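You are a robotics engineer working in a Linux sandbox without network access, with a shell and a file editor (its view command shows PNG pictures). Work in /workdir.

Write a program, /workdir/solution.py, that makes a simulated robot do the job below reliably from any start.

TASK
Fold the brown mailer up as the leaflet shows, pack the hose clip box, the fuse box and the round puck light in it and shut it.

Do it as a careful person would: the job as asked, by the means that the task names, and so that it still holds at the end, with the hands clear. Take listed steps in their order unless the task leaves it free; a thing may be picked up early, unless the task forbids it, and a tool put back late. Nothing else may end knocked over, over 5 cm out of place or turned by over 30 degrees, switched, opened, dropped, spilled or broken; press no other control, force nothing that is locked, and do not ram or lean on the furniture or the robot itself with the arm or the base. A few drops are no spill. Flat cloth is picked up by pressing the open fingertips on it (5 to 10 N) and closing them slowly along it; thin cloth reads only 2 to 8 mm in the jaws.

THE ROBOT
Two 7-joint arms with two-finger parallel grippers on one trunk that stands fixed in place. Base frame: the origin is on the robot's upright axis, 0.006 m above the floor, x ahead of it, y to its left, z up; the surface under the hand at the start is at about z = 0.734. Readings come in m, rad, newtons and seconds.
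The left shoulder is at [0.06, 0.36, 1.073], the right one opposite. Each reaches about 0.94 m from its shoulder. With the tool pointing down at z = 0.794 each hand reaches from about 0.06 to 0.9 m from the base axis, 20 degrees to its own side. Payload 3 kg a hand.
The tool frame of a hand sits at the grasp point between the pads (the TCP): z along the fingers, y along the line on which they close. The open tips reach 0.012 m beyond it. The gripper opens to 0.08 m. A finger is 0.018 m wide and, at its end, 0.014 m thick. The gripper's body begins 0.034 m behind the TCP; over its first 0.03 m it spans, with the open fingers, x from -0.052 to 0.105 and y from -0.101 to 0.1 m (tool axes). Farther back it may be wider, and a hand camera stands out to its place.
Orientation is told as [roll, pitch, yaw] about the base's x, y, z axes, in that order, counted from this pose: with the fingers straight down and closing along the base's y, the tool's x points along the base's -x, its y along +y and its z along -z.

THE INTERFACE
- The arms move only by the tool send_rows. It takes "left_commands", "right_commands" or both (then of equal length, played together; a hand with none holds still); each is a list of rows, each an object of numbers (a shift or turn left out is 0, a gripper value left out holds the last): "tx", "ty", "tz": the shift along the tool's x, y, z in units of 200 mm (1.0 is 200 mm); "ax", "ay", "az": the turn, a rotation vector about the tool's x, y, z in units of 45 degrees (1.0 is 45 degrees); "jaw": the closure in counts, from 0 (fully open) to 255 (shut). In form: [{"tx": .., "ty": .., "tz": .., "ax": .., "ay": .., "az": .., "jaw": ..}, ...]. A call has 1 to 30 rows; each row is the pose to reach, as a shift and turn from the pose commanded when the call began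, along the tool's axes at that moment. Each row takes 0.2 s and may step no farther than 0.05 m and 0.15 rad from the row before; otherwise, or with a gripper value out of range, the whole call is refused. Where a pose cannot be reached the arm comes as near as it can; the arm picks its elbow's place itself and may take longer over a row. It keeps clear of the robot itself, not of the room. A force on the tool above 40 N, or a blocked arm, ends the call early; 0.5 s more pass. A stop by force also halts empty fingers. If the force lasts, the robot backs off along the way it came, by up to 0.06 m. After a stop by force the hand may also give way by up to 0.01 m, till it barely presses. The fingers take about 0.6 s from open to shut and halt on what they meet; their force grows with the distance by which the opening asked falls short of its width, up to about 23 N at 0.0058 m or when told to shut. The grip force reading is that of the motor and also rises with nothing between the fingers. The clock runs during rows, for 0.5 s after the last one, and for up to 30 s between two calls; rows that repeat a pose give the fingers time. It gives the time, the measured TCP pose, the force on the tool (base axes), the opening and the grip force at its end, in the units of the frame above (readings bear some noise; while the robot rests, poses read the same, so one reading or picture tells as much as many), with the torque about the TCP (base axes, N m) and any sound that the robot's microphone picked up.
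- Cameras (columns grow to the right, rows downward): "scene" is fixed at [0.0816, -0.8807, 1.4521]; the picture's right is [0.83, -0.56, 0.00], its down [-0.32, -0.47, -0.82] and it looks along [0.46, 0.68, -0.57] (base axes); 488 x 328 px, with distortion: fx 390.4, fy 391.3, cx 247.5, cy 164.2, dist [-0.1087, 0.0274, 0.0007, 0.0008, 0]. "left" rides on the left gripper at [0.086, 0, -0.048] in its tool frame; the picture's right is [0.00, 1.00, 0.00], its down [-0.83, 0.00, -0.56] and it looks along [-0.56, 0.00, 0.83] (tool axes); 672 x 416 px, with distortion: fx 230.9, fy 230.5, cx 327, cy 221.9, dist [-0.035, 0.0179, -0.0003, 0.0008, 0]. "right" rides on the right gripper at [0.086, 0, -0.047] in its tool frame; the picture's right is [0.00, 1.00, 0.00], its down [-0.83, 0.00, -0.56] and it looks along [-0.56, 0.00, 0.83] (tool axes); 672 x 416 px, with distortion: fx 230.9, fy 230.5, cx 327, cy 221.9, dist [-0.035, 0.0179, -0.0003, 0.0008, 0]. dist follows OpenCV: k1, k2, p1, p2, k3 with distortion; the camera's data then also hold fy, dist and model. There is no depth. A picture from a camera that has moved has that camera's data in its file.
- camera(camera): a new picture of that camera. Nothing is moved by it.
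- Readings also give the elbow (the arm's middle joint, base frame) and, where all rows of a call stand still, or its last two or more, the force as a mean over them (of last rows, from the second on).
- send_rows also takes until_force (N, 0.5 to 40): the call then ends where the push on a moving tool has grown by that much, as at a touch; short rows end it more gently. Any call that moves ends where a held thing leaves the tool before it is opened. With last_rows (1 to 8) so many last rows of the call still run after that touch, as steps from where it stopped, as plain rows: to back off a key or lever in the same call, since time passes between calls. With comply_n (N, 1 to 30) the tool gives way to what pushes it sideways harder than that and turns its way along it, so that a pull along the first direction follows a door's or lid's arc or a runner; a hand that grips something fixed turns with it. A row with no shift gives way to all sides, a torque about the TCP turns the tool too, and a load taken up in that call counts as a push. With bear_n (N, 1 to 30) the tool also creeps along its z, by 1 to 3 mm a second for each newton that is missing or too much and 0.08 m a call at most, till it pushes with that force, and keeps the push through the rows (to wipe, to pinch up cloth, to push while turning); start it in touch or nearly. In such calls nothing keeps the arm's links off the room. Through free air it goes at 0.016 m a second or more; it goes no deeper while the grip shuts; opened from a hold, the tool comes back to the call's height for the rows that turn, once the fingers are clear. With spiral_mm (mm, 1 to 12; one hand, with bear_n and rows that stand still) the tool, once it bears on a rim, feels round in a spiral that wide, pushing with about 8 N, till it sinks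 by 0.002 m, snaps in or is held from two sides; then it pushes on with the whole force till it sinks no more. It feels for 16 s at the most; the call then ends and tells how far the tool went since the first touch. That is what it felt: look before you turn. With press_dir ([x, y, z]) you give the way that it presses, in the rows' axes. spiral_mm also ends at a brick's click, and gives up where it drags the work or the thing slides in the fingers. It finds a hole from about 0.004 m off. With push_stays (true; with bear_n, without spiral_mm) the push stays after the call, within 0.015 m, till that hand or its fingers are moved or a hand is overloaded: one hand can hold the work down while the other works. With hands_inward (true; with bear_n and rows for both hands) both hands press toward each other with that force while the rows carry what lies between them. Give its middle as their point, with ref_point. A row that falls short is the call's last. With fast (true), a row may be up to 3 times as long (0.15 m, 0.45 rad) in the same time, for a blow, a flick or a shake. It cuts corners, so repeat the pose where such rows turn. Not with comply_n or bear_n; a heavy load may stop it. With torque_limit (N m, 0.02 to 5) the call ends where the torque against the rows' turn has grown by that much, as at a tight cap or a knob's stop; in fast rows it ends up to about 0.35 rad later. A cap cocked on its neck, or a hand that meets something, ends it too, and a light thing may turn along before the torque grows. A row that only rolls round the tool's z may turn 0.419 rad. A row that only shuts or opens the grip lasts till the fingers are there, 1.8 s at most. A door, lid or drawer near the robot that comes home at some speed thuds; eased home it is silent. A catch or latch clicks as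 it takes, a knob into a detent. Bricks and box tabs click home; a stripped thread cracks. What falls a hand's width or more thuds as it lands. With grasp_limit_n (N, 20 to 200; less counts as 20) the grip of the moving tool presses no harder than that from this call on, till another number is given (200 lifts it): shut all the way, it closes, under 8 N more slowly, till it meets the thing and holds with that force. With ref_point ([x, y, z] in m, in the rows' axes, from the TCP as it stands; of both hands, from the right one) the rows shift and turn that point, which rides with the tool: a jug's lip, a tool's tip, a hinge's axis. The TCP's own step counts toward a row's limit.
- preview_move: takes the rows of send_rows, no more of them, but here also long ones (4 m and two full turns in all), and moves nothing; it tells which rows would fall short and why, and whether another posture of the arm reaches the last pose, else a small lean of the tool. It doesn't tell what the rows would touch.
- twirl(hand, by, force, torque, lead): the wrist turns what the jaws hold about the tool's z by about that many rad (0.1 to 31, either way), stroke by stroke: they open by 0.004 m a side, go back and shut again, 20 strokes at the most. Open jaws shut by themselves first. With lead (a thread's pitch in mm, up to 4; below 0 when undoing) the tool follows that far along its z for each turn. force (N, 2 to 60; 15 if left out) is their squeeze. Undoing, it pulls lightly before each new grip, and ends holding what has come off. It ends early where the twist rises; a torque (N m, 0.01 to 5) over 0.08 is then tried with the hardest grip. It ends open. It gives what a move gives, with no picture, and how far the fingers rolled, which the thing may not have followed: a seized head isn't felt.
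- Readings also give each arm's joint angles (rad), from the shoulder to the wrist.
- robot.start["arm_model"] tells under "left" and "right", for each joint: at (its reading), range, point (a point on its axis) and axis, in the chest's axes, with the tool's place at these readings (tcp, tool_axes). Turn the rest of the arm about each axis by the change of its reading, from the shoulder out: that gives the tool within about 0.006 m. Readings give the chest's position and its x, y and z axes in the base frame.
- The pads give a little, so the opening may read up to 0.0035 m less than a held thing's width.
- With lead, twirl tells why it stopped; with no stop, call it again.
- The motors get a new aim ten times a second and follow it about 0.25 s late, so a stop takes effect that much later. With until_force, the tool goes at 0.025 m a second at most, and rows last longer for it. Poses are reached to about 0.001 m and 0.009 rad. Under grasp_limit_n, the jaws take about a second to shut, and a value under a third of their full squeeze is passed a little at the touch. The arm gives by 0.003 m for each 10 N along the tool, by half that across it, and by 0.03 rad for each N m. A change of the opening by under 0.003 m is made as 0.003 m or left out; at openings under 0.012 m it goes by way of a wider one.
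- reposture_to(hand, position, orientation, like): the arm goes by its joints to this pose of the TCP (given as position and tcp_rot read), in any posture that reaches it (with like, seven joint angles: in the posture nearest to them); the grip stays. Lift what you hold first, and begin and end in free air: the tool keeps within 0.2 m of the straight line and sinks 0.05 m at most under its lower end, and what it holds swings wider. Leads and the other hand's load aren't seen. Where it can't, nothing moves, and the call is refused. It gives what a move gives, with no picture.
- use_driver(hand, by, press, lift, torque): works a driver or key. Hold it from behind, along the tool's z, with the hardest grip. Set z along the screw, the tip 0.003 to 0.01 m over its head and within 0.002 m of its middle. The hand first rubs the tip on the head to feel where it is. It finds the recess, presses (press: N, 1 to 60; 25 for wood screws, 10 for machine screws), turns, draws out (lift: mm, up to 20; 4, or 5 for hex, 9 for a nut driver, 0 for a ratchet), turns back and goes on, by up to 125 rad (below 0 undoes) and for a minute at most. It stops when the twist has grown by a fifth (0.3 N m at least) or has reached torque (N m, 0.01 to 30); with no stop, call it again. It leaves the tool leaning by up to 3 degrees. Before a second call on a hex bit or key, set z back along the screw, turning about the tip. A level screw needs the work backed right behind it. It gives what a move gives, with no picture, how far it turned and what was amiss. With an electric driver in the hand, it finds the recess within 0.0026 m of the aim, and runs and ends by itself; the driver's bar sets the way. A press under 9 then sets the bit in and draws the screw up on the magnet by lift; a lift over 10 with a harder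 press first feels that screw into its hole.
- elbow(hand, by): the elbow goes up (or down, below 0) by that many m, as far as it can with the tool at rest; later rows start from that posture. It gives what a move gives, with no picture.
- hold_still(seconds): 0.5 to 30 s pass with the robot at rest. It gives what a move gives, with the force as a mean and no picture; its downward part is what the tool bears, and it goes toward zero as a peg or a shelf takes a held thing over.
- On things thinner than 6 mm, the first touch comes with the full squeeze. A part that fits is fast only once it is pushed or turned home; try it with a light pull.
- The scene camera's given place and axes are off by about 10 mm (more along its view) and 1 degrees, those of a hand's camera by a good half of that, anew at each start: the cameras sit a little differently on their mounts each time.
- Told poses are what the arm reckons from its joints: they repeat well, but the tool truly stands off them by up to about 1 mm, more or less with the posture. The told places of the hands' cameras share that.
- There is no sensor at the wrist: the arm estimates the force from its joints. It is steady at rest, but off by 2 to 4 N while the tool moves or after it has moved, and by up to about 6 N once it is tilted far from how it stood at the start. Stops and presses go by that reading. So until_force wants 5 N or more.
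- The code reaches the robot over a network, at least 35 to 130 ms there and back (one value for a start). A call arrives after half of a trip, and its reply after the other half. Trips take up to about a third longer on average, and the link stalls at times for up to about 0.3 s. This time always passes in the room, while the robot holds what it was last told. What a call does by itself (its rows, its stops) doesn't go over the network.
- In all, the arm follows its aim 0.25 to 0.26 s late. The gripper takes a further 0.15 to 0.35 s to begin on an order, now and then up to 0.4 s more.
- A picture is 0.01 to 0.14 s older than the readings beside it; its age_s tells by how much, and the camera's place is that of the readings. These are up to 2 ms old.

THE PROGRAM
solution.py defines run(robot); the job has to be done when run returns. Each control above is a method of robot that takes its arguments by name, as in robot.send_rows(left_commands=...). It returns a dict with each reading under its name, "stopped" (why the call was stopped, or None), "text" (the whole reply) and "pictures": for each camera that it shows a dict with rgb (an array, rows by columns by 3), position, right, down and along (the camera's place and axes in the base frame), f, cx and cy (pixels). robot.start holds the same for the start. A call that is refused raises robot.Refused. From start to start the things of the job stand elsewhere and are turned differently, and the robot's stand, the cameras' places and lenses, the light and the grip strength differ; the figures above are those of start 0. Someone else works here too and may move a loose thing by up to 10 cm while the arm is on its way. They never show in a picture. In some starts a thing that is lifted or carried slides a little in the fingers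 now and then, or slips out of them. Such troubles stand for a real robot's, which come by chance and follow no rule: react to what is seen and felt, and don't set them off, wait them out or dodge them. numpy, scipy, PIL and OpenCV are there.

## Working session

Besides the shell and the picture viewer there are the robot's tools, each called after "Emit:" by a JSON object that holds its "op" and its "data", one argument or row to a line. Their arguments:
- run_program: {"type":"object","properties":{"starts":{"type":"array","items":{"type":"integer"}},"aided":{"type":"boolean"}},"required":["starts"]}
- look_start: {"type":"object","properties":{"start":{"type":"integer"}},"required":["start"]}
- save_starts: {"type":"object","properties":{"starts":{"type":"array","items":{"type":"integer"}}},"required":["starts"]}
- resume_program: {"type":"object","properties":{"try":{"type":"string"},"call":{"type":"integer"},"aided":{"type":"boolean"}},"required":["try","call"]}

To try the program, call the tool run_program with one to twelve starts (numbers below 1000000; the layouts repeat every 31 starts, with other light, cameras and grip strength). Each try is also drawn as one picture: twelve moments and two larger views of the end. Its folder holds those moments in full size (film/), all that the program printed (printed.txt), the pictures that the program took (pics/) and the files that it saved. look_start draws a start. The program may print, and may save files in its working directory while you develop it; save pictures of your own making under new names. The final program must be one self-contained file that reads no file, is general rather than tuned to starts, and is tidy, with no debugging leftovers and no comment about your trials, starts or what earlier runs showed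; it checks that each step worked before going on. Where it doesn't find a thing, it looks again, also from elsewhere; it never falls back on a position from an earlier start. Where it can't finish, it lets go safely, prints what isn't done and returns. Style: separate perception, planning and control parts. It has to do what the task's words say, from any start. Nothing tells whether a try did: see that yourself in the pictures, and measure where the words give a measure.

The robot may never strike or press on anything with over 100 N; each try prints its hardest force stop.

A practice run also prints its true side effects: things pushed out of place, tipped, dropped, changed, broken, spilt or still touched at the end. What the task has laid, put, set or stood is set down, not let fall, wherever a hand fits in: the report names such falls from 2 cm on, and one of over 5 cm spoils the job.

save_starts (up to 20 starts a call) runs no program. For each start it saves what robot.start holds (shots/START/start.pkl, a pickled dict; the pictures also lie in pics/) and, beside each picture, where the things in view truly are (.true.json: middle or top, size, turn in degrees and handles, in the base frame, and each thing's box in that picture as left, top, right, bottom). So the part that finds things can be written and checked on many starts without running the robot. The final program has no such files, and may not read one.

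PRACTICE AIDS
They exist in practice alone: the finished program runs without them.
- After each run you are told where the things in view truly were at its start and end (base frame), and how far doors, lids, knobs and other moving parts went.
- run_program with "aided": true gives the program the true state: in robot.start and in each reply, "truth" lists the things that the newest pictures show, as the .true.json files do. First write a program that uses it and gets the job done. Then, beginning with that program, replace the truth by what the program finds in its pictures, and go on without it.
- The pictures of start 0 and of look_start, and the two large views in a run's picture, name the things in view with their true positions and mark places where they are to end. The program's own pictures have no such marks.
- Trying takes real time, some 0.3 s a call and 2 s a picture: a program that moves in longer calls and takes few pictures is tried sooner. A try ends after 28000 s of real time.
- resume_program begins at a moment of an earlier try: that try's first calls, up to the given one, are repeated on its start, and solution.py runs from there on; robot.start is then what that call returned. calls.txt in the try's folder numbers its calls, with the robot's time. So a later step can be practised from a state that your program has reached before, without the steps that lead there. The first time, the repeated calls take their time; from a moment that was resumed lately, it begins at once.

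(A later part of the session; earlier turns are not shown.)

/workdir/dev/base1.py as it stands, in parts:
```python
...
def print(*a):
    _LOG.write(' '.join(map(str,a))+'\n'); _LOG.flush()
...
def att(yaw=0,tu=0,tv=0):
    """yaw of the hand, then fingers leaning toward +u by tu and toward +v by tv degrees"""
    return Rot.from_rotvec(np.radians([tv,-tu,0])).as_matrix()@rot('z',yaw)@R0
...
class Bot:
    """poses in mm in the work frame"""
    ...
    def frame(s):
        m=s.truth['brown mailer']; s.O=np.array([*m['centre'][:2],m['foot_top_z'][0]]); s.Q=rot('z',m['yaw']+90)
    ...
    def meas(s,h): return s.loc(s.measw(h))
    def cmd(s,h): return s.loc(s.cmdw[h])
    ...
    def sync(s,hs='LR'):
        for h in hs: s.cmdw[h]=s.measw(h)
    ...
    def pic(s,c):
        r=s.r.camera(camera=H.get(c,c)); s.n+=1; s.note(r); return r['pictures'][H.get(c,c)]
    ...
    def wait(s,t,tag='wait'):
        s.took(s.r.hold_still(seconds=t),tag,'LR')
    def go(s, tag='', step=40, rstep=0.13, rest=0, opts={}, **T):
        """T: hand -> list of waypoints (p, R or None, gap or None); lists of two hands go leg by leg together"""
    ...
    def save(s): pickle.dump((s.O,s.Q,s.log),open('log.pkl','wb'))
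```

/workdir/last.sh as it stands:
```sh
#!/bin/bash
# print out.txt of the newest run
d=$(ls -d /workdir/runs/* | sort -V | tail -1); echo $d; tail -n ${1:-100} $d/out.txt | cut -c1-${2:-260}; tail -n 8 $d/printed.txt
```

```bash
cd /workdir
cat > dev/skills.py <<'E'
def A(*a): return np.array(a,float)
def cs(a): return math.cos(math.radians(a)), math.sin(math.radians(a))
def at(point,R,corner): return np.array(point,float)-R@np.array(corner,float)
def press(b,h,n,rows=10):
    b.go('bear',**{h:(None,)},rest=rows,opts=dict(bear_n=n,push_stays=True)); b.sync(h)
def touch(b,h,d,f=5,step=0.7):
    return not b.go('touch',**{h:(b.cmd(h)[0]+d,)},step=step,opts=dict(until_force=f))
def lift(b,h,dz=30):
    b.go('lift',**{h:(b.cmd(h)[0]+[0,0,dz],)},step=15); b.sync(h)
E
cat dev/base1.py dev/skills.py > solution.py; cat >> solution.py <<'E'
def run(robot):
    b=Bot(robot); b.frame()
    Rh=att(180,-10); Rp=att(0); c=(-9,0,12)
    b.go('pre',L=([-150,60,150],Rp,0),R=([60,-150,200],att(90),80))
    b.go('pre',L=[([-150,-10,120],),([-150,-10,18],)],R=[([45,-55,120],Rh),([45,-55,21],)])
    b.pic('scene')
    press(b,'R',25)
    touch(b,'L',[0,0,-10])
    z0=b.meas('L')[0][2]-12
    def P(a,r,v=-10,dz=0): return (at([-64-r*cs(a)[0],v,z0+r*cs(a)[1]+dz],Rp,c),)
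    b.go('in',L=P(0,67.5),step=2)
    b.go('in',L=P(0,62),step=1)
    for a in (5,10,20,30,45): b.go('arc%d'%a,L=[P(a-2.5,62),P(a,62)],step=3)
    b.go('rel',L=P(40,80),step=5)
    b.go('re',L=[P(15,80,80),P(25,67,80,-15)])
    b.go('push',L=[P(a,67,80,-15) for a in range(30,61,5)],step=6)
    b.go('rel',L=[P(a,70,80,-15) for a in range(55,24,-10)])
    b.go('push',L=[P(a,67,80,-15) for a in range(30,91,5)],step=6)
    b.go('rel',L=[P(a,70,80,-15) for a in range(85,44,-10)])
    b.wait(20)
    b.go('push',L=[P(a,67,80,-15) for a in range(50,91,5)],step=6)
    b.wait(20)
    b.go('rel',L=[P(a,70,80,-15) for a in range(85,44,-10)])
    for top in (105,115):
        b.go('push',L=[P(a,67,80,-15) for a in range(60,top+1,5)],step=6)
        b.go('rel',L=[P(a,70,80,-15) for a in range(top-5,54,-10)])
    b.pic('scene')
    b.wait(30)
    b.save()
E
```

```text
(no output)
```

Emit:
{"op": "run_program", "data": {
  "starts": [13],
  "aided": true
}}

```text
start 13: the program ran to its end; ended at 120 s after 28 calls; force stops 0; side effects: parcel is still touched; parcel right side is still touched; picture: runs/008_start13/film.png
truly, at the start (base frame, m): brown mailer middle [0.492, -0.014, 0.737], turned -86.0 degrees; hose clip box middle [0.46, -0.398, 0.745], turned -21.0 degrees; brown mailer inside top [0.496, -0.014, 0.738], turned -86.0 degrees; fuse box middle [0.667, 0.331, 0.744], turned 136.0 degrees; round puck light middle [0.771, 0.165, 0.744], turned 132.0 degrees; brown mailer left inner wall middle [0.475, 0.197, 0.737], turned to 0.0 degrees (shut 90.0, open 0.0); brown mailer left back ear middle [0.578, 0.122, 0.737], turned to 0.0 degrees (shut 90.0, open 0.0); brown mailer left wall top middle [0.478, 0.16, 0.737], turned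 to 0.0 degrees (shut 90.0, open 0.0); brown mailer left lid wing middle [0.677, 0.118, 0.737], turned to 0.0 degrees (shut 90.0, open 0.0); brown mailer left outer wall middle [0.481, 0.123, 0.737], turned to 0.0 degrees (shut 90.0, open 0.0); brown mailer right inner wall middle [0.508, -0.225, 0.737], turned to 0.0 degrees (shut 90.0, open 0.0); brown mailer right wall top middle [0.505, -0.188, 0.737], turned to 0.0 degrees (shut 90.0, open 0.0); brown mailer right outer wall middle [0.502, -0.151, 0.737], turned to 0.0 degrees (shut 90.0, open 0.0); brown mailer right front ear middle [0.405, -0.15, 0.737], turned to -0.0 degrees (shut 90.0, open 0.0); brown mailer right back ear middle [0.598, -0.135, 0.737], turned to 0.0 degrees (shut 90.0, open 0.0); brown mailer left front ear middle [0.385, 0.107, 0.737], turned to -0.0 degrees (shut 90.0, open 0.0)
truly, at the end (base frame, m): brown mailer middle [0.494, -0.012, 0.737], turned -86.0 degrees; hose clip box middle [0.46, -0.398, 0.745], turned -21.0 degrees; brown mailer inside top [0.498, -0.012, 0.738], turned -86.0 degrees; fuse box middle [0.667, 0.331, 0.744], turned 136.0 degrees; round puck light middle [0.771, 0.165, 0.744], turned 132.0 degrees; brown mailer back wall middle [0.592, -0.005, 0.737], turned to 0.0 degrees (shut 90.0, open 0.0); brown mailer left front ear middle [0.389, 0.109, 0.737], turned to -0.0 degrees (shut 90.0, open 0.0); brown mailer right back ear middle [0.6, -0.134, 0.737], turned to 0.0 degrees (shut 90.0, open 0.0); brown mailer right outer wall middle [0.504, -0.15, 0.737], turned to 0.0 degrees (shut 90.0, open 0.0); brown mailer left outer wall middle [0.484, 0.125, 0.737], turned to 0.0 degrees (shut 90.0, open 0.0); brown mailer front wall middle [0.397, -0.02, 0.737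], turned to 0.4 degrees (shut 90.0, open 0.0); brown mailer left wall top middle [0.482, 0.162, 0.737], turned to -0.0 degrees (shut 90.0, open 0.0); brown mailer right wall top middle [0.507, -0.187, 0.737], turned to 0.0 degrees (shut 90.0, open 0.0); brown mailer left inner wall middle [0.479, 0.199, 0.737], turned to -0.0 degrees (shut 90.0, open 0.0); brown mailer right front ear middle [0.407, -0.148, 0.737], turned to -0.0 degrees (shut 90.0, open 0.0); brown mailer lid middle [0.688, 0.002, 0.737], turned to -0.0 degrees (shut 90.0, open 0.0)
truly, parts that move: brown mailer left inner wall turns from 90 (shut) to 0 (open) degrees: 0 at the start, 0 to 0 on the way, -0 at the end; brown mailer left back ear turns from 90 (shut) to 0 (open) degrees: 0 at the start, 0 to 0 on the way, 0 at the end; brown mailer left wall top turns from 90 (shut) to 0 (open) degrees: 0 at the start, 0 to 0 on the way, -0 at the end; brown mailer left lid wing turns from 90 (shut) to 0 (open) degrees: 0 at the start, 0 to 0 on the way, 0 at the end; brown mailer left outer wall turns from 90 (shut) to 0 (open) degrees: 0 at the start, 0 to 0 on the way, 0 at the end; brown mailer right inner wall turns from 90 (shut) to 0 (open) degrees: 0 at the start, 0 to 0 on the way, -0 at the end; brown mailer right wall top turns from 90 (shut) to 0 (open) degrees: 0 at the start, 0 to 0 on the way, 0 at the end; brown mailer right outer wall turns from 90 (shut) to 0 (open) degrees: 0 at the start, 0 to 0 on the way, 0 at the end
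```

```bash
cd /workdir; ./last.sh
```

```text
/workdir/runs/008_start13
[1] pre t=3 L:[-150.5   59.9  150.7] e[-0.5 -0.1  0.7] F[-0.9  0.9  0.7] g0.0 R:[  60.1 -149.5  200.5] e[0.1 0.5 0.5] F[ 0.   0.  -0.6] g80.0 |M 0 0 2 y0 t0| 
[2] pre t=7 L:[-149.7   -9.7   18.7] e[0.3 0.3 0.7] F[0.1 1.4 0.9] g0.0 R:[ 45.  -54.4  20.8] e[ 0.   0.6 -0.2] F[ 1.1  1.5 -0.9] g80.0 |M 0 0 2 y0 t0| 
[4] bear t=10 R:[ 44.2 -55.3  16.2] e[-0.8 -0.3 -4.8] F[-4.  -3.7 22.5] g80.0 |M 0 0 2 y0 t0| 
[5] touch t=13 L:[-150.5   -9.8   12.5] e[-0.5  0.2  4.5] F[0.2 1.2 1.1] g0.0 |M 0 0 2 y0 t0|  stopped in row 13 (left hand): TOUCH
[6] in t=15 L:[-141.3  -10.1   12.5] e[-0.8 -0.1  0. ] F[-4.5  1.4  1.5] g0.0 |M 0 0 2 y0 t0| 
[7] in t=17 L:[-139.    -9.9   12.4] e[-4.   0.1 -0.1] F[-12.5   3.2   3.8] g0.0 |M 2 1 2 y0 t0| 
[8] arc5 t=18 L:[-138.7   -9.5   16.4] e[-3.9  0.5 -1.5] F[-10.4   3.5  -2. ] g0.0 |M 2 1 2 y0 t0| F=3
[9] arc10 t=19 L:[-133.9  -10.    23.1] e[ 0.1  0.  -0.2] F[-1.9  1.5 -0.7] g0.0 |M 2 1 2 y0 t0| 
[10] arc20 t=20 L:[-132.1  -10.2   29.3] e[-0.9 -0.2 -4.4] F[-1.3  1.7 -2.1] g0.0 |M 2 1 2 y0 t0|  left hand out of reach, approached as far as the arm can: row 4 (row 4: the arm would meet the other arm; short by 0.005 m and 0.0 rad)
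[11] arc30 t=21 L:[-132.1  -10.2   29.3] e[ -5.4  -0.2 -14.2] F[-1.3  1.8 -2.2] g0.0 |M 2 1 2 y0 t0|  left hand out of reach, approached as far as the arm can: row 2 (row 2: the arm would meet the other arm; short by 0.005 m and 0.0 rad)
  !! SHORT ['L']
[12] arc45 t=22 L:[-132.1  -10.2   29.3] e[-15.3  -0.2 -27. ] F[-1.3  1.8 -2.1] g0.0 |M 2 1 2 y0 t0|  left hand out of reach, approached as far as the arm can: row 2 (row 2: the arm would meet the other arm; short by 0.006 m and 0.0 rad)
  !! SHORT ['L']
[13] rel t=24 L:[-134.4   -9.8   64. ] e[-0.1  0.2  0.1] F[-2.6  0.7 -2.6] g0.0 |M 2 1 2 y0 t0| 
[14] re t=26 L:[-134.6   79.5   25.9] e[-0.9 -0.5  0.1] F[-3.2  2.1 -1.1] g0.0 |M 2 1 2 y0 t0| 
[15] push t=28 L:[-107.3   79.9   55.5] e[-0.8 -0.1 -0. ] F[-2.9  1.4 -1.5] g0.0 |M 2 1 2 y0 t0| 
[16] rel t=29 L:[-137.1   80.2   27. ] e[-0.7  0.2 -0.1] F[-0.9  2.3  1.1] g0.0 |M 2 1 2 y0 t0| 
[17] push t=32 L:[-73.8  80.7  64.5] e[-0.8  0.7 -0. ] F[-3.8  2.  -2. ] g0.0 |M 2 1 2 y0 t0| 
[18] rel t=34 L:[-123.4   79.9   46.6] e[-0.9 -0.1 -0.4] F[-0.1  1.7  1.1] g0.0 |M 2 1 2 y0 t0| 
[19] wait t=55 L:[-123.3   79.9   46.7] e[-0.8 -0.1 -0.3] F[-0.1  1.5  1.1] g0.0 R:[ 46.1 -54.7  16.1] e[ 1.8  0.6 -0.1] F[-0.1 -3.6 26.7] g80.0 |M 2 1 2 y0 t0| 
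[20] push t=57 L:[-73.8  81.1  63.4] e[-0.8  1.1 -1.1] F[-3.2  0.7 -1. ] g0.0 |M 2 1 2 y0 t0| 
[21] wait t=78 L:[-73.7  80.2  64.1] e[-0.7  0.2 -0.4] F[-2.2  0.8 -0.5] g0.0 R:[ 46.2 -54.3  16.1] e[ 2.   1.1 -0.1] F[-0.  -2.4 25.5] g80.0 |M 2 1 2 y0 t0| 
[22] rel t=80 L:[-123.2   80.4   46.8] e[-0.7  0.4 -0.2] F[0.3 0.8 0.3] g0.0 |M 2 1 2 y0 t0| 
[23] push t=83 L:[-56.7  80.4  61.7] e[-1.1  0.4 -0.5] F[-2.4  1.9  0.2] g0.0 |M 2 1 2 y0 t0| 
[24] rel t=86 L:[-108.9   80.1   57.7] e[-0.9  0.1 -0.4] F[-0.2  1.   0.8] g0.0 |M 2 1 2 y0 t0| 
[25] push t=88 L:[-56.8  80.9  62.2] e[-12.1   0.9   4. ] F[-2.3  1.  -0.5] g0.0 |M 2 1 2 y0 t0|  left hand out of reach, approached as far as the arm can: row 11 (row 11: the arm would meet the other arm; short by 0.006 m and 0.0 rad)
  !! SHORT ['L']
[26] rel t=89 L:[-56.8  80.9  62.2] e[51.2  0.9  4.1] F[-2.3  1.1 -0.5] g0.0 |M 2 1 2 y0 t0|  left hand out of reach, approached as far as the arm can: row 1 (row 1: the arm would meet the other arm; short by 0.008 m and 0.0 rad)
  !! SHORT ['L']
[28] wait t=120 L:[-56.8  80.9  62.2] e[0. 0. 0.] F[-2.4  1.  -0.5] g0.0 R:[ 46.2 -54.2  16.1] e[ 2.   1.2 -0.1] F[ 0.  -1.4 24.4] g80.0 |M 2 2 2 y0 t0| 
```

```bash
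cd /workdir; cat dev/base1.py dev/skills.py > solution.py; cat >> solution.py <<'E'
def run(robot):
    b=Bot(robot); b.frame(); b.quiet=True
    b.go('pre',L=([20,330,150],att(0),0),R=([-50,-300,250],att(0),0))
    def probe(R,c,gap):
        p=at([20,330,6],R,c)
        b.go(L=[(b.cmd('L')[0]+[0,0,15],),(p+[0,0,20],R,gap),(p,)],rest=2)
        touch(b,'L',[0,0,-12])
        pm,Rm=b.meas('L'); return (pm+Rm@A(*c))[2]
    out=[]
    for t in (0,3,6,10,20,30,40): out.append(('x',t,round(probe(att(0,-t),(-9,0,12),0),2)))
    for t in (3,6,10,20): out.append(('-x',t,round(probe(att(0,t),(9,0,12),0),2)))
    for t in (3,6,10,20,30,38): out.append(('y',t,round(probe(att(0,0,-t),(0,54,12),80),2)))
    print(out)
    probe(att(0),(0,0,12),0); b.quiet=False
    press(b,'L',20)
    for d in (20,-20): b.go('drag table',L=(b.cmd('L')[0]+[0,d,0],),step=2,opts=dict(bear_n=20,push_stays=True))
    b.sync(); lift(b,'L')
    b.go(L=[([0,0,60],att(0)),([0,0,19],)]); press(b,'L',20)
    for d in (20,-20): b.go('drag card',L=(b.cmd('L')[0]+[0,d,0],),step=2,opts=dict(bear_n=20,push_stays=True))
    b.sync(); lift(b,'L',200); b.quiet=True
    rng=np.random.default_rng(0); S=[]
    for i in range(50):
        RL=att(rng.choice([0,-90,-180]),rng.uniform(-20,20)*(i%2),rng.uniform(-35,5)*(i%3>0))
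        RR=att(rng.choice([0,90,180]),rng.uniform(-20,20)*(i%2),-rng.uniform(-35,5)*(i%3>0))
        pl=A(rng.uniform(-120,50),200,rng.uniform(200,280)); pr=A(rng.uniform(-120,50),-200,rng.uniform(200,280))
        b.go(L=(pl,RL),R=(pr,RR))
        b.go(L=(pl*[1,-0.1,1],),R=(pr*[1,-0.1,1],),step=20)
        S.append(b.log[-1]); b.sync()
        b.go(L=(pl,),R=(pr,))
    pickle.dump((robot.start['arm_model'],S),open('arms.pkl','wb'))
    b.save()
E
```

```text
(no output)
```

Emit:
{"op": "run_program", "data": {
  "starts": [13],
  "aided": true
}}

```text
start 13: the program ran to its end; ended at 439 s after 196 calls; force stops 22, the hardest at 82 N; side effects: none; picture: runs/009_start13/film.png
truly, at the start (base frame, m): brown mailer middle [0.492, -0.014, 0.737], turned -86.0 degrees; hose clip box middle [0.46, -0.398, 0.745], turned -21.0 degrees; brown mailer inside top [0.496, -0.014, 0.738], turned -86.0 degrees; fuse box middle [0.667, 0.331, 0.744], turned 136.0 degrees; round puck light middle [0.771, 0.165, 0.744], turned 132.0 degrees; brown mailer left inner wall middle [0.475, 0.197, 0.737], turned to 0.0 degrees (shut 90.0, open 0.0); brown mailer left back ear middle [0.578, 0.122, 0.737], turned to 0.0 degrees (shut 90.0, open 0.0); brown mailer left wall top middle [0.478, 0.16, 0.737], turned to 0.0 degrees (shut 90.0, open 0.0); brown mailer left lid wing middle [0.677, 0.118, 0.737], turned to 0.0 degrees (shut 90.0, open 0.0); brown mailer left outer wall middle [0.481, 0.123, 0.737], turned to 0.0 degrees (shut 90.0, open 0.0); brown mailer right inner wall middle [0.508, -0.225, 0.737], turned to 0.0 degrees (shut 90.0, open 0.0); brown mailer right wall top middle [0.505, -0.188, 0.737], turned to 0.0 degrees (shut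 90.0, open 0.0); brown mailer right outer wall middle [0.502, -0.151, 0.737], turned to 0.0 degrees (shut 90.0, open 0.0); brown mailer right front ear middle [0.405, -0.15, 0.737], turned to -0.0 degrees (shut 90.0, open 0.0); brown mailer right back ear middle [0.598, -0.135, 0.737], turned to 0.0 degrees (shut 90.0, open 0.0); brown mailer left front ear middle [0.385, 0.107, 0.737], turned to -0.0 degrees (shut 90.0, open 0.0)
truly, at the end (base frame, m): brown mailer middle [0.494, -0.012, 0.737], turned -86.0 degrees; hose clip box middle [0.46, -0.398, 0.745], turned -21.0 degrees; brown mailer inside top [0.498, -0.012, 0.738], turned -86.0 degrees; fuse box middle [0.667, 0.331, 0.744], turned 136.0 degrees; round puck light middle [0.771, 0.165, 0.744], turned 132.0 degrees; brown mailer right front ear middle [0.407, -0.148, 0.737], turned to 0.0 degrees (shut 90.0, open 0.0); brown mailer right inner wall middle [0.51, -0.223, 0.737], turned to -0.0 degrees (shut 90.0, open 0.0); brown mailer right wall top middle [0.507, -0.187, 0.737], turned to -0.0 degrees (shut 90.0, open 0.0); brown mailer right outer wall middle [0.504, -0.149, 0.737], turned to 0.0 degrees (shut 90.0, open 0.0); brown mailer left inner wall middle [0.478, 0.199, 0.737], turned to 0.0 degrees (shut 90.0, open 0.0); brown mailer left wall top middle [0.481, 0.162, 0.737], turned to 0.0 degrees (shut 90.0, open 0.0); brown mailer left outer wall middle [0.484, 0.125, 0.737], turned to 0.0 degrees (shut 90.0, open 0.0); brown mailer left front ear middle [0.388, 0.109, 0.737], turned to 0.0 degrees (shut 90.0, open 0.0); brown mailer left back ear middle [0.581, 0.123, 0.737], turned to 0.0 degrees (shut 90.0, open 0.0); brown mailer right back ear middle [0.6, -0.133, 0.737], turned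 to 0.0 degrees (shut 90.0, open 0.0); brown mailer front wall middle [0.397, -0.02, 0.737], turned to 0.0 degrees (shut 90.0, open 0.0)
truly, parts that move: brown mailer left inner wall turns from 90 (shut) to 0 (open) degrees: 0 at the start, 0 to 0 on the way, 0 at the end; brown mailer left back ear turns from 90 (shut) to 0 (open) degrees: 0 at the start, 0 to 0 on the way, 0 at the end; brown mailer left wall top turns from 90 (shut) to 0 (open) degrees: 0 at the start, 0 to 0 on the way, 0 at the end; brown mailer left lid wing turns from 90 (shut) to 0 (open) degrees: 0 at the start, 0 to 0 on the way, 0 at the end; brown mailer left outer wall turns from 90 (shut) to 0 (open) degrees: 0 at the start, 0 to 0 on the way, 0 at the end; brown mailer right inner wall turns from 90 (shut) to 0 (open) degrees: 0 at the start, 0 to 0 on the way, -0 at the end; brown mailer right wall top turns from 90 (shut) to 0 (open) degrees: 0 at the start, 0 to 0 on the way, -0 at the end; brown mailer right outer wall turns from 90 (shut) to 0 (open) degrees: 0 at the start, 0 to 0 on the way, 0 at the end
```

```bash
cd /workdir; ./last.sh 1000 900| grep -v "touch t\|other arm\|SHORT"|sed 's/np.float64//g'
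```

```text
/workdir/runs/009_start13
[('x', 0, (0.3)), ('x', 3, (0.55)), ('x', 6, (0.52)), ('x', 10, (0.34)), ('x', 20, (0.55)), ('x', 30, (0.6)), ('x', 40, (0.52)), ('-x', 3, (0.47)), ('-x', 6, (0.76)), ('-x', 10, (0.58)), ('-x', 20, (0.36)), ('y', 3, (0.56)), ('y', 6, (0.66)), ('y', 10, (0.48)), ('y', 20, (0.56)), ('y', 30, (0.79)), ('y', 38, (1.01))]
[38] bear t=90 L:[ 19.8 329.3  12.3] e[ 0.1 -0.  -0.1] F[-6.7  1.5 18.9] g0.0 |M 0 0 2 y0 t0| 
[39] drag table t=93 L:[ 20.5 342.1  12.5] e[ 0.7 -7.2  0.2] F[ -9.  -19.4  25.4] g0.0 |M 0 0 2 y0 t0| 
[40] drag table t=95 L:[ 21.1 335.8  12.5] e[1.3 6.5 0.2] F[-2.9 21.5 19.6] g0.0 |M 0 0 2 y0 t0| 
[41] lift t=97 L:[ 19.7 329.6  34. ] e[-1.3 -6.2 -8.5] F[-0.5  0.2 -1. ] g0.0 |M 0 0 2 y0 t0| 
[42]  t=100 L:[-0.1 -0.7 19.6] e[-0.1 -0.7  0.6] F[-1.7  0.   1.1] g0.0 |M 0 0 2 y0 t0| 
[43] bear t=102 L:[ 0.6 -1.1 15.2] e[ 0.6 -1.1 -3.8] F[-5.   3.6 17.3] g0.0 |M 0 0 2 y0 t0| 
[44] drag card t=105 L:[ 1.7 13.3 15.3] e[ 1.1 -5.5  0.1] F[-2.1 -8.5 21.1] g0.0 |M 1 13 2 y0 t0| 
[45] drag card t=108 L:[ 2.5  0.3 15.1] e[ 1.9  1.5 -0.1] F[-3.  10.8 18.7] g0.0 |M 2 2 2 y0 t0| 
[46] lift t=111 L:[  1.   -0.1 206.5] e[-1.5 -0.4 -8.6] F[-1.5  1.2 -1. ] g0.0 |M 2 2 2 y0 t0| 
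```

```bash
cd /workdir; grep "passed its" runs/009_start13/out.txt | sed 's/e\[[^]]*\]//g; s/|M[^|]*|//' | cut -c1-420 | head -8; grep -c "other arm" runs/009_start13/out.txt
```

```text
[51]  t=129 L:[  4.9  11.5 211.6]  F[-2.   0.5  0.8] g9.0 R:[ 29.9 -11.5 245.5]  F[1.4 0.2 1.2] g0.0   left hand out of reach, approached as far as the arm can: row 10 (row 10: the arm would meet the other arm; short by 0.004 m and 0.0 rad) stopped in row 11 (left hand): the force on the tool passed its limit at 41 N (the readings are from after the stop) (hand on the other arm); the commanded pose is now the measure
[54]  t=137 L:[ -7.5  22.3 245.9]  F[-5.6  4.1  1.9] g0.0 R:[-47.2 -19.2 276.9]  F[ 4.6 -0.2 -1.8] g0.0   stopped in row 12 (left hand): the force on the tool passed its limit at 40 N (the readings are from after the stop) (hand on the other arm); the commanded pose is now the measured one
[60]  t=152 L:[-62.1  48.3 245.3]  F[-1.1  3.2 -1.4] g0.0 R:[-58.8 -42.6 228.3]  F[ 1.8 -1.9 -0.3] g0.0   left hand out of reach, approached as far as the arm can: row 10 (row 10: the arm would meet the other arm; short by 0.015 m and 0.0 rad) right hand out of reach, approached as far as the arm can: row 10 (row 10: the arm would meet the other arm; short by 0.009 m and 0.0 rad) stopped in row 11 (left hand): the fo
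[63]  t=159 L:[ 17.3  92.8 216.6]  F[-1.9  0.   0.2] g0.0 R:[ 34.  -90.6 202.1]  F[ 1.1  0.1 -1.5] g0.0   stopped in row 8 (left hand): the force on the tool passed its limit at 51 N (the readings are from after the stop) (hand on the other arm); the commanded pose is now the measured one
[87]  t=197 L:[ 51.3  25.9 242.7]  F[-1.9  0.2  1.1] g0.0 R:[-71.4 -26.2 218.2]  F[ 0.6  1.3 -0.5] g0.0   left hand out of reach, approached as far as the arm can: row 12 (row 12: the arm would meet the other arm; short by 0.01 m and 0.0 rad) right hand out of reach, approached as far as the arm can: row 12 (row 12: the arm would meet the other arm; short by 0.01 m and 0.0 rad) stopped in row 12 (left hand): the forc
[117]  t=243 L:[-106.8   83.9  256.6]  F[-1.7  1.3  1.3] g0.0 R:[-103.8  -85.9  229.3]  F[ 1.8 -0.2 -0.1] g0.0   stopped in row 8 (left hand): the force on the tool passed its limit at 62 N (the readings are from after the stop) (hand on the other arm); the commanded pose is now the measured one
[126]  t=266 L:[ 52.4  60.9 214.6]  F[-3.7  2.1 -1. ] g0.0 R:[ 53.5 -64.  264.8]  F[ 2.6 -3.3  0.8] g0.0   right hand out of reach, approached as far as the arm can: row 9 (row 9: the arm would meet the other arm; short by 0.011 m and 0.0 rad) stopped in row 9 (left hand): the force on the tool passed its limit at 50 N (the readings are from after the stop) (hand on the other arm); the commanded pose is now the measu
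[135]  t=293 L:[-37.3  81.1 216.7]  F[-1.7  1.  -0.4] g0.0 R:[-33.4 -79.3 214.2]  F[ 0.9 -0.5 -0.6] g0.0   stopped in row 9 (left hand): the force on the tool passed its limit at 60 N (the readings are from after the stop) (hand on the other arm); the commanded pose is now the measured one
27
```

View /workdir/runs/009_start13/film.png

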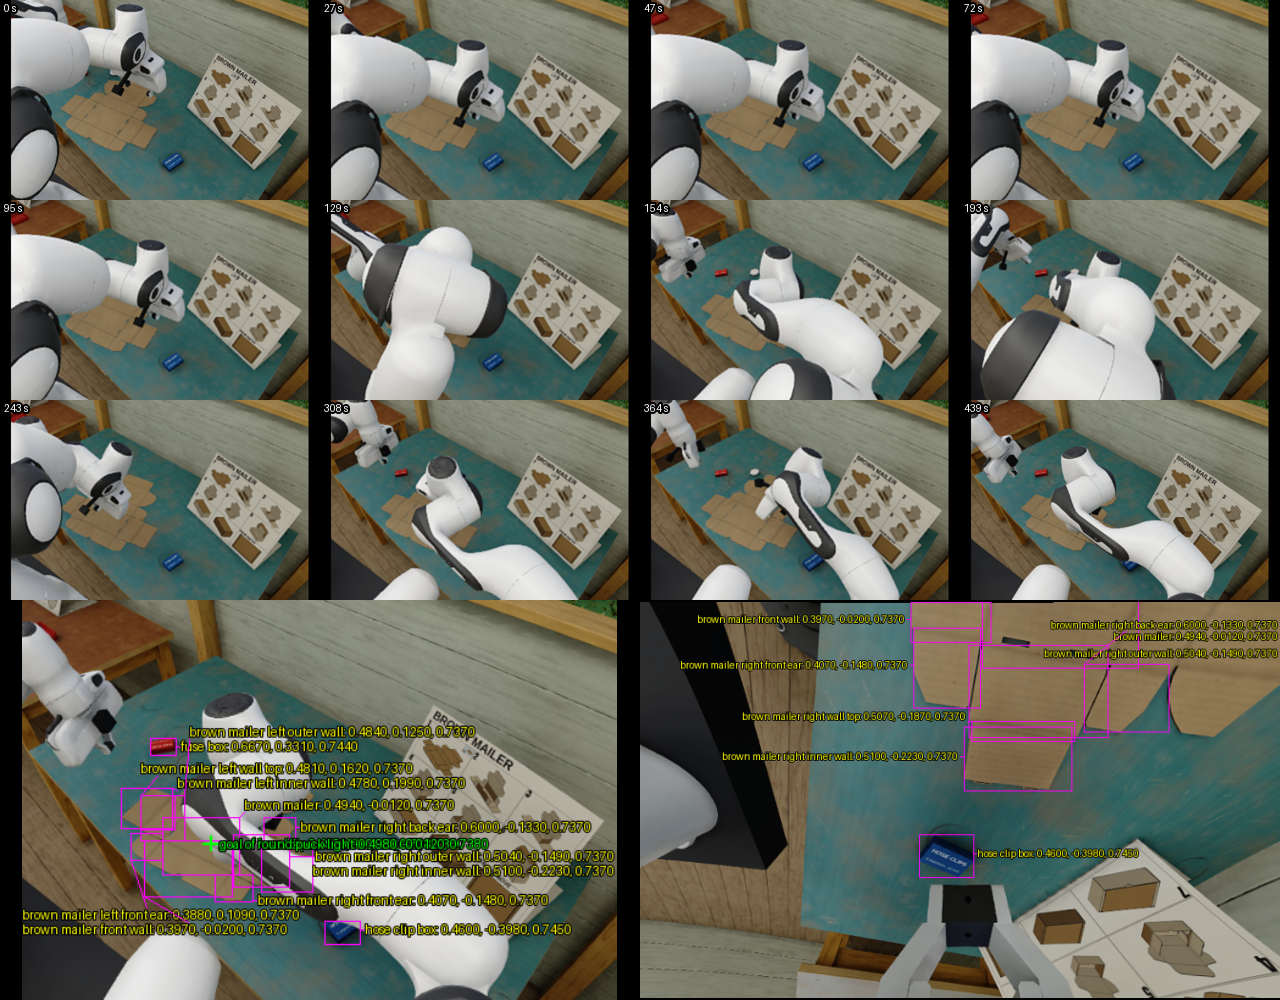

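```bash
cd /workdir
cat > dev/model.py <<'E'
"""offline geometry: Franka arms, hands, mailer; mm"""
import numpy as np, math, cv2
from scipy.spatial.transform import Rotation as Rot
from scipy.spatial import ConvexHull
R0=np.diag([-1.,1,-1])
def rot(ax,d): return Rot.from_euler(ax,d,degrees=True).as_matrix()
def att(yaw=0,tu=0,tv=0): return Rot.from_rotvec(np.radians([tv,-tu,0])).as_matrix()@rot('z',yaw)@R0
DH=[(0,333,0),(0,0,-90),(0,316,90),(82.5,0,90),(-82.5,384,-90),(0,0,90),(88,0,90)]
def std(h,q):
    s=-1 if h=='L' else 1
    return np.array([s*q[0],q[1],s*q[2],-q[3],s*q[4],q[5]+math.pi/2*0+OFF6,s*q[6]])
OFF6=0
def frames(h,q):
    s=-1 if h=='L' else 1
    th=[s*q[0],q[1],s*q[2],-q[3],s*q[4],math.pi-q[5],s*q[6]]
    T=np.eye(4); T[:3,3]=[60,360 if h=='L' else -360,740]; out=[]
    for (a,d,al),t in zip(DH,th):
        ca,sa=math.cos(math.radians(al)),math.sin(math.radians(al)); c,s_=math.cos(t),math.sin(t)
        T=T@np.array([[c,-s_,0,a],[s_*ca,c*ca,-sa,-d*sa],[s_*sa,c*sa,ca,d*ca],[0,0,0,1]]); out.append(T)
    E=np.diag([-1.,-1,1,1]); E[2,3]=207; out.append(T@E)
    return out
LIM=np.array([[-2.86234,2.86234],[-1.72788,1.72788],[-2.86234,2.86234],[0.10472,3.03687],[-2.86234,2.86234],[-0.57596,3.12414],[-3.64774,2.07694]])
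QH=np.array([0.5,0.2,0,2.2,0,0.7,0.])
def ik(h,p,R,q0=None,q3=0.):
    best=None
    for q7 in ([0,-1.6,-3,1.5] if q0 is None else [None]):
        q=QH.copy() if q0 is None else np.array(q0,float)
        if q7 is not None: q[6]=q7
        for it in range(80):
            F=frames(h,q); T=F[-1]
            e=np.r_[(p-T[:3,3])/300,Rot.from_matrix(R@T[:3,:3].T).as_rotvec()]
            J=np.array([np.r_[np.cross(f[:3,2],T[:3,3]-f[:3,3])/300,f[:3,2]] for f in F[:7]]).T*np.array([1,1,1,-1,1,-1,1])*(np.array([-1,1,-1,1,-1,1,-1]) if h=='L' else 1)
            J=np.vstack([J,[0,0,.05,0,0,0,0]]); e2=np.r_[e,.05*(q3-q[2])]
            dq=np.linalg.solve(J.T@J+1e-4*np.eye(7),J.T@e2); dq*=min(1,.4/np.abs(dq).max())
            q=np.clip(q+dq,LIM[:,0],LIM[:,1])
            if np.abs(dq).max()<1e-5: break
        err=np.linalg.norm(e)
        if best is None or err<best[1]-1e-4: best=(q,err)
    return best
CAPS=[('l3',2,(0,0,-220),(0,0,-70),60),('l4',3,(0,0,-60),(0,0,60),60),('l5a',4,(0,0,-310),(0,0,-210),58),('l5b',4,(0,80,-200),(0,80,-40),32),
      ('l56',4,(0,-10,0),(0,80,0),50),('l7',6,(0,0,-45),(0,0,70),46)]
def caps(h,q):
    F=frames(h,q); return [(n,(F[i]@[*a,1])[:3],(F[i]@[*b,1])[:3],r) for n,i,a,b,r in CAPS]
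def box(x,y,z): return np.array([[a,b,c] for a in x for b in y for c in z],float)
def hand(p,R,gap):
    g=gap/2; P={}
    for s,n in ((1,'+'),(-1,'-')):
        P['tip'+n]=box((-9,9),(s*g,s*(g+14)),(-6,12))
        P['fin'+n]=np.vstack([box((-9,9),(s*(g+4),s*(g+14)),(-6,)),box((-10.5,10.5),(s*g,s*(g+26)),(-34,))])
    P['body']=np.vstack([box((-17,17),(-97,97),(-34,)),box((-22,22),(-102,102),(-42,-98)),box((-31,31),(-35,35),(-70,-104))])
    P['block']=box((-54,-26),(-11,11),(-40,-90)); P['cam']=box((73,106),(-13,13),(-44,-84))
    P['stalk']=np.vstack([box((28,),(-8,8),(-84,-100)),box((78,),(-8,8),(-62,-76))])
    P['l7']=np.array([[45*math.cos(a),45*math.sin(a),z] for a in np.arange(12)*math.pi/6 for z in (-102,-290)])
    return {k:v@R.T+p for k,v in P.items()}
def mirror(P): return [(u,-v) for u,v in P]
def rect(u0,u1,v0,v1): return [(u0,v0),(u1,v0),(u1,v1),(u0,v1)]
PAN={'base':(None,None,None,rect(-64,64,-103.4,103.4)),
 'F':('base',(-64,0),(0,1),rect(-131.5,-64,-101,101)),'B':('base',(64,0),(0,-1),rect(64,132,-101,101)),
 'lid':('B',(132,0),(0,-1),rect(132,256.7,-93,93)),
 'tuck':('lid',(256.7,0),(0,-1),[(256.7,88),(300,88),(313,82),(319,68),(319,-68),(313,-82),(300,-88),(256.7,-88)])}
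ear=[(66,100),(66,158),(70,162),(114,162),(127,136),(130,100)]
for S,s in (('L',1),('R',-1)):
    m=(lambda P:P) if s>0 else mirror
    PAN[S+'fe']=('F',(0,s*100),(s,0),m([(-u,v) for u,v in ear])); PAN[S+'be']=('B',(0,s*100),(s,0),m(ear))
    PAN[S+'o']=('base',(0,s*103.4),(s,0),m(rect(-64,64,103.4,171.3))); PAN[S+'t']=(S+'o',(0,s*171.3),(s,0),m(rect(-60,60,171.3,178)))
    PAN[S+'i']=(S+'t',(0,s*178),(s,0),m([(-60,178),(60,178),(57,245),(-57,245)]))
    PAN[S+'w']=('lid',(0,s*92),(s,0),m([(135,92),(137,104),(146,121),(162,136),(188,152),(230,152),(251,92)]))
def panelT(ang):
    T={}
    for n,(par,piv,ax,_) in PAN.items():
        if par is None: T[n]=(np.eye(3),np.array([0,0,1.5])); continue
        R=Rot.from_rotvec(np.r_[ax,0]*math.radians(ang.get(n,0))).as_matrix(); pv=np.r_[piv,0.]
        Rp,tp=T[par]; T[n]=(Rp@R,tp+Rp@(pv-R@pv))
    return T
def mailer(ang):
    return {n:np.array([[u,v,z] for u,v in PAN[n][3] for z in (-1.5,1.5)])@R.T+t for n,(R,t) in panelT(ang).items()}
from scipy.optimize import nnls
def dist(A,B):
    """distance between convex hulls"""
    D=(A[:,None]-B[None]).reshape(-1,3); w=1e4
    x,_=nnls(np.vstack([D.T,np.full(len(D),w)]),np.r_[0,0,0,w],maxiter=2000); return np.linalg.norm(D.T@x)
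def near(A,B,lim=8,skip=lambda a,b:False):
    out=[]
    for a,P in A.items():
        for b,Q in B.items():
            if skip(a,b) or (P.min(0)-Q.max(0)).max()>lim or (Q.min(0)-P.max(0)).max()>lim: continue
            d=dist(P,Q)
            if d<lim: out.append((a,b,round(d)))
    return out
def armgap(qL,qR):
    o=[(dist(np.array([a,b]),np.array([c,d]))-r-s,n,m) for n,a,b,r in caps('L',qL) for m,c,d,s in caps('R',qR)]
    for h,q,g,qq in (('L',qL,'R',qR),('R',qR,'L',qL)):
        T=frames(h,q)[-1]; Hd=hand(T[:3,3],T[:3,:3],0)
        for k in ('body','cam','block'):
            o+=[(dist(Hd[k],np.array([c,d]))-s,h+k,m) for m,c,d,s in caps(g,qq)]
    return sorted(o)
def draw(bodies,views=((180,20),(270,15),(180,89.9)),centre=(0,0,80),scale=0.8,size=(520,420),label=''):
    ims=[]
    for az,el in views:
        d=np.array([math.cos(math.radians(az))*math.cos(math.radians(el)),math.sin(math.radians(az))*math.cos(math.radians(el)),math.sin(math.radians(el))])
        r=np.cross([0,0,1],d); r/=np.linalg.norm(r); u=np.cross(d,r)
        im=np.full((size[1],size[0],3),235,np.uint8); zb=np.full(im.shape[:2],-1e9); Y,X=np.mgrid[:size[1],:size[0]]
        for P,col in bodies:
            Q=(P-centre)@np.array([r,-u,d]).T*scale+[size[0]/2,size[1]/2,0]; hull=ConvexHull(Q)
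            for s,e in zip(hull.simplices,hull.equations):
                if e[2]<1e-2: continue
                m=np.zeros(zb.shape,np.uint8); cv2.fillConvexPoly(m,np.round(Q[s,:2]).astype(np.int32),1); m=m>0
                z=np.clip(-(e[0]*X[m]+e[1]*Y[m]+e[3])/e[2],Q[s,2].min(),Q[s,2].max()); k=z>zb[m]
                yy,xx=Y[m][k],X[m][k]; zb[yy,xx]=z[k]; im[yy,xx]=np.array(col)*(0.6+0.4*(e[:3]@[-.35,-.6,.72]))
        ed=np.abs(cv2.Laplacian(np.maximum(zb,-999),cv2.CV_64F))>3; im[ed]//=2
        ims.append(im)
    cv2.putText(ims[0],label,(5,15),0,0.5,(0,0,0))
    return np.hstack(ims)
def scene(ang,hands):
    B=[(P,(90,160,210) if n[1:] not in ('fe','be','w') else (70,190,230)) for n,P in mailer(ang).items()]
    for h,x in hands.items(): B+=[(P,(220,170,150) if h=='L' else (150,210,150)) for P in hand(*x).values()]
    return B
E
cd dev; python3 - <<'E'
from model import *
import pickle
np.set_printoptions(precision=1,suppress=True)
M,S=pickle.load(open('../runs/009_start13/arms.pkl','rb'))
for r in ('004','005','008'):
    S+=[s for s in pickle.load(open(f'../runs/{r}_start13/log.pkl','rb'))[2] if 'would meet' in s['text']]
s=S[0]
for h,n in (('L','left'),('R','right')):
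    T=frames(h,s[n+'_joint angles'])[-1]; print(T[:3,3],s[n+'_position'],Rot.from_matrix(T[:3,:3]@R0).as_euler('xyz').round(3),s[n+'_tcp_rot'])
for s in S:
    if 'would meet the other' in s['text'] and not s['stopped']:
        g=armgap(s['left_joint angles'],s['right_joint angles']); print([(round(d),a,b) for d,a,b in g[:3]])
print('free')
print(sorted([(round(g[0]),g[1],g[2]) for g in [armgap(s['left_joint angles'],s['right_joint angles'])[0] for s in S if 'would meet' not in s['text']]])[:12])
E
```

```text
[527.6  62.  980.9] [0.5275, 0.0621, 0.9805] [ 0.  -0.  -3.1] [0.016, -0.014, -3.059]
[504.5 -89.  974.9] [0.5046, -0.0882, 0.9756] [ 0.  -0.   1.6] [0.007, -0.021, 1.608]
[(52, 'Lbody', 'l7'), (59, 'Rbody', 'l7'), (69, 'Lbody', 'l56')]
[(0, 'Lbody', 'l7'), (69, 'l7', 'l7'), (83, 'Lbody', 'l56')]
[(3, 'Rbody', 'l7'), (41, 'l7', 'l7'), (44, 'Lbody', 'l7')]
[(26, 'l7', 'l56'), (27, 'Lbody', 'l56'), (53, 'l7', 'l5b')]
[(16, 'Lbody', 'l56'), (43, 'l7', 'l56'), (67, 'l7', 'l5b')]
[(16, 'Lbody', 'l56'), (43, 'l7', 'l56'), (67, 'l7', 'l5b')]
[(15, 'Lbody', 'l56'), (42, 'l7', 'l56'), (66, 'l7', 'l5b')]
[(3, 'l7', 'l56'), (11, 'l7', 'l5b'), (43, 'l56', 'l56')]
[(3, 'l7', 'l56'), (11, 'l7', 'l5b'), (43, 'l56', 'l56')]
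[(3, 'l7', 'l56'), (11, 'l7', 'l5b'), (43, 'l56', 'l56')]
[(25, 'l7', 'l56'), (31, 'Lbody', 'l56'), (54, 'l7', 'l5b')]
[(24, 'l7', 'l56'), (31, 'Lbody', 'l56'), (54, 'l7', 'l5b')]
free
[(-3, 'Rcam', 'l7'), (11, 'Lbody', 'l7'), (15, 'Lbody', 'l7'), (18, 'l7', 'l56'), (23, 'Rbody', 'l7'), (35, 'Rbody', 'l7'), (36, 'Rcam', 'l7'), (37, 'Rcam', 'l7'), (39, 'Rcam', 'l7'), (41, 'Lbody', 'l7'), (42, 'l4', 'l4'), (53, 'l4', 'l4')]
```

```bash
cd /workdir; python3 - <<'E'
s=open('dev/model.py').read()
s=s.replace("('l7',6,(0,0,-45),(0,0,70),46)]","('l7',6,(0,0,-45),(0,0,70),46),('bump',7,(0,-30,-125),(0,-62,-125),28)]")
s=s.replace("    return {k:v@R.T+p","    P['bump']=box((-28,28),(-88,-30),(-104,-150))\n    return {k:v@R.T+p")
open('dev/model.py','w').write(s)
E
cat dev/base1.py dev/skills.py > solution.py; cat >> solution.py <<'E'
def run(robot):
    b=Bot(robot); b.frame()
    Rh=att(180,-10); Rp=att(-90); c=(0,54*np.sign(Rp[0,1]),12)
    b.go('pre',L=([-190,60,150],Rp,80),R=([60,-150,200],att(90),80))
    b.go('pre',L=[([-195,-25,120],),([-195,-25,18],)],R=[([45,-55,120],Rh),([45,-55,21],)])
    b.pic('scene')
    press(b,'R',28)
    touch(b,'L',[0,0,-10])
    z0=b.meas('L')[0][2]-12
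    def P(a,r,v=-25,dz=0): return (at([-64-r*cs(a)[0],v,z0+r*cs(a)[1]+dz],Rp,c),)
    b.go('in',L=P(0,67.5),step=2)
    b.go('in',L=P(0,58),step=1)
    for a in (1,2,3,4,5,6,7,8,10,12,15,20,25,30,37,45): b.go('arc%d'%a,L=[P(a,58+a/15)],step=1)
    b.go('rel',L=P(40,80),step=5)
    b.go('re',L=[P(8,80,25),P(15,67,25,-15)])
    b.go('push',L=[P(a,67,25,-15) for a in range(20,61,5)],step=6)
    b.go('rel',L=[P(a,70,25,-15) for a in range(55,14,-10)])
    b.go('push',L=[P(a,67,25,-15) for a in range(20,91,5)],step=6)
    b.go('rel',L=[P(a,70,25,-15) for a in range(85,24,-10)])
    b.wait(20)
    b.go('push',L=[P(a,67,25,-15) for a in range(30,91,5)],step=6)
    b.wait(20)
    b.go('rel',L=[P(a,70,25,-15) for a in range(85,24,-10)])
    for top in (105,120):
        b.go('push',L=[P(a,67,25,-15) for a in range(30,top+1,5)],step=6)
        b.go('rel',L=[P(a,70,25,-15) for a in range(top-5,24,-10)])
    b.pic('scene')
    b.wait(30)
    b.save()
E
```

```text
(no output)
```

Emit:
{"op": "run_program", "data": {
  "starts": [13],
  "aided": true
}}

```text
start 13: the program ran to its end; ended at 140 s after 39 calls; force stops 1, the hardest at 41 N; side effects: parcel is still touched; parcel right side is still touched; picture: runs/010_start13/film.png
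truly, at the start (base frame, m): brown mailer middle [0.492, -0.014, 0.737], turned -86.0 degrees; hose clip box middle [0.46, -0.398, 0.745], turned -21.0 degrees; brown mailer inside top [0.496, -0.014, 0.738], turned -86.0 degrees; fuse box middle [0.667, 0.331, 0.744], turned 136.0 degrees; round puck light middle [0.771, 0.165, 0.744], turned 132.0 degrees; brown mailer left inner wall middle [0.475, 0.197, 0.737], turned to 0.0 degrees (shut 90.0, open 0.0); brown mailer left back ear middle [0.578, 0.122, 0.737], turned to 0.0 degrees (shut 90.0, open 0.0); brown mailer left wall top middle [0.478, 0.16, 0.737], turned to 0.0 degrees (shut 90.0, open 0.0); brown mailer left lid wing middle [0.677, 0.118, 0.737], turned to 0.0 degrees (shut 90.0, open 0.0); brown mailer left outer wall middle [0.481, 0.123, 0.737], turned to 0.0 degrees (shut 90.0, open 0.0); brown mailer right inner wall middle [0.508, -0.225, 0.737], turned to 0.0 degrees (shut 90.0, open 0.0); brown mailer right wall top middle [0.505, -0.188, 0.737], turned to 0.0 degrees (shut 90.0, open 0.0); brown mailer right outer wall middle [0.502, -0.151, 0.737], turned to 0.0 degrees (shut 90.0, open 0.0); brown mailer right front ear middle [0.405, -0.15, 0.737], turned to -0.0 degrees (shut 90.0, open 0.0); brown mailer right back ear middle [0.598, -0.135, 0.737], turned to 0.0 degrees (shut 90.0, open 0.0); brown mailer left front ear middle [0.385, 0.107, 0.737], turned to -0.0 degrees (shut 90.0, open 0.0)
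truly, at the end (base frame, m): brown mailer middle [0.502, -0.013, 0.737], turned -85.0 degrees; hose clip box middle [0.46, -0.398, 0.745], turned -21.0 degrees; brown mailer inside top [0.506, -0.013, 0.738], turned -85.0 degrees; fuse box middle [0.667, 0.331, 0.744], turned 136.0 degrees; round puck light middle [0.771, 0.165, 0.744], turned 132.0 degrees; brown mailer front wall middle [0.405, -0.021, 0.737], turned to 0.7 degrees (shut 90.0, open 0.0); brown mailer back wall middle [0.6, -0.005, 0.737], turned to -0.0 degrees (shut 90.0, open 0.0); brown mailer right outer wall middle [0.513, -0.15, 0.737], turned to -0.0 degrees (shut 90.0, open 0.0); brown mailer right back ear middle [0.609, -0.133, 0.737], turned to 0.0 degrees (shut 90.0, open 0.0); brown mailer left front ear middle [0.395, 0.108, 0.737], turned to -0.0 degrees (shut 90.0, open 0.0); brown mailer right wall top middle [0.517, -0.187, 0.737], turned to 0.0 degrees (shut 90.0, open 0.0); brown mailer right front ear middle [0.416, -0.149, 0.737], turned to 0.0 degrees (shut 90.0, open 0.0); brown mailer right inner wall middle [0.52, -0.224, 0.737], turned to 0.0 degrees (shut 90.0, open 0.0); brown mailer lid middle [0.696, 0.003, 0.737], turned to 0.0 degrees (shut 90.0, open 0.0); brown mailer right lid wing middle [0.707, -0.114, 0.737], turned to 0.0 degrees (shut 90.0, open 0.0); brown mailer left outer wall middle [0.491, 0.124, 0.737], turned to -0.0 degrees (shut 90.0, open 0.0)
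truly, parts that move: brown mailer left inner wall turns from 90 (shut) to 0 (open) degrees: 0 at the start, 0 to 0 on the way, 0 at the end; brown mailer left back ear turns from 90 (shut) to 0 (open) degrees: 0 at the start, 0 to 0 on the way, 0 at the end; brown mailer left wall top turns from 90 (shut) to 0 (open) degrees: 0 at the start, 0 to 0 on the way, 0 at the end; brown mailer left lid wing turns from 90 (shut) to 0 (open) degrees: 0 at the start, 0 to 0 on the way, 0 at the end; brown mailer left outer wall turns from 90 (shut) to 0 (open) degrees: 0 at the start, 0 to 0 on the way, -0 at the end; brown mailer right inner wall turns from 90 (shut) to 0 (open) degrees: 0 at the start, 0 to 0 on the way, 0 at the end; brown mailer right wall top turns from 90 (shut) to 0 (open) degrees: 0 at the start, 0 to 0 on the way, 0 at the end; brown mailer right outer wall turns from 90 (shut) to 0 (open) degrees: 0 at the start, 0 to 0 on the way, -0 at the end
```

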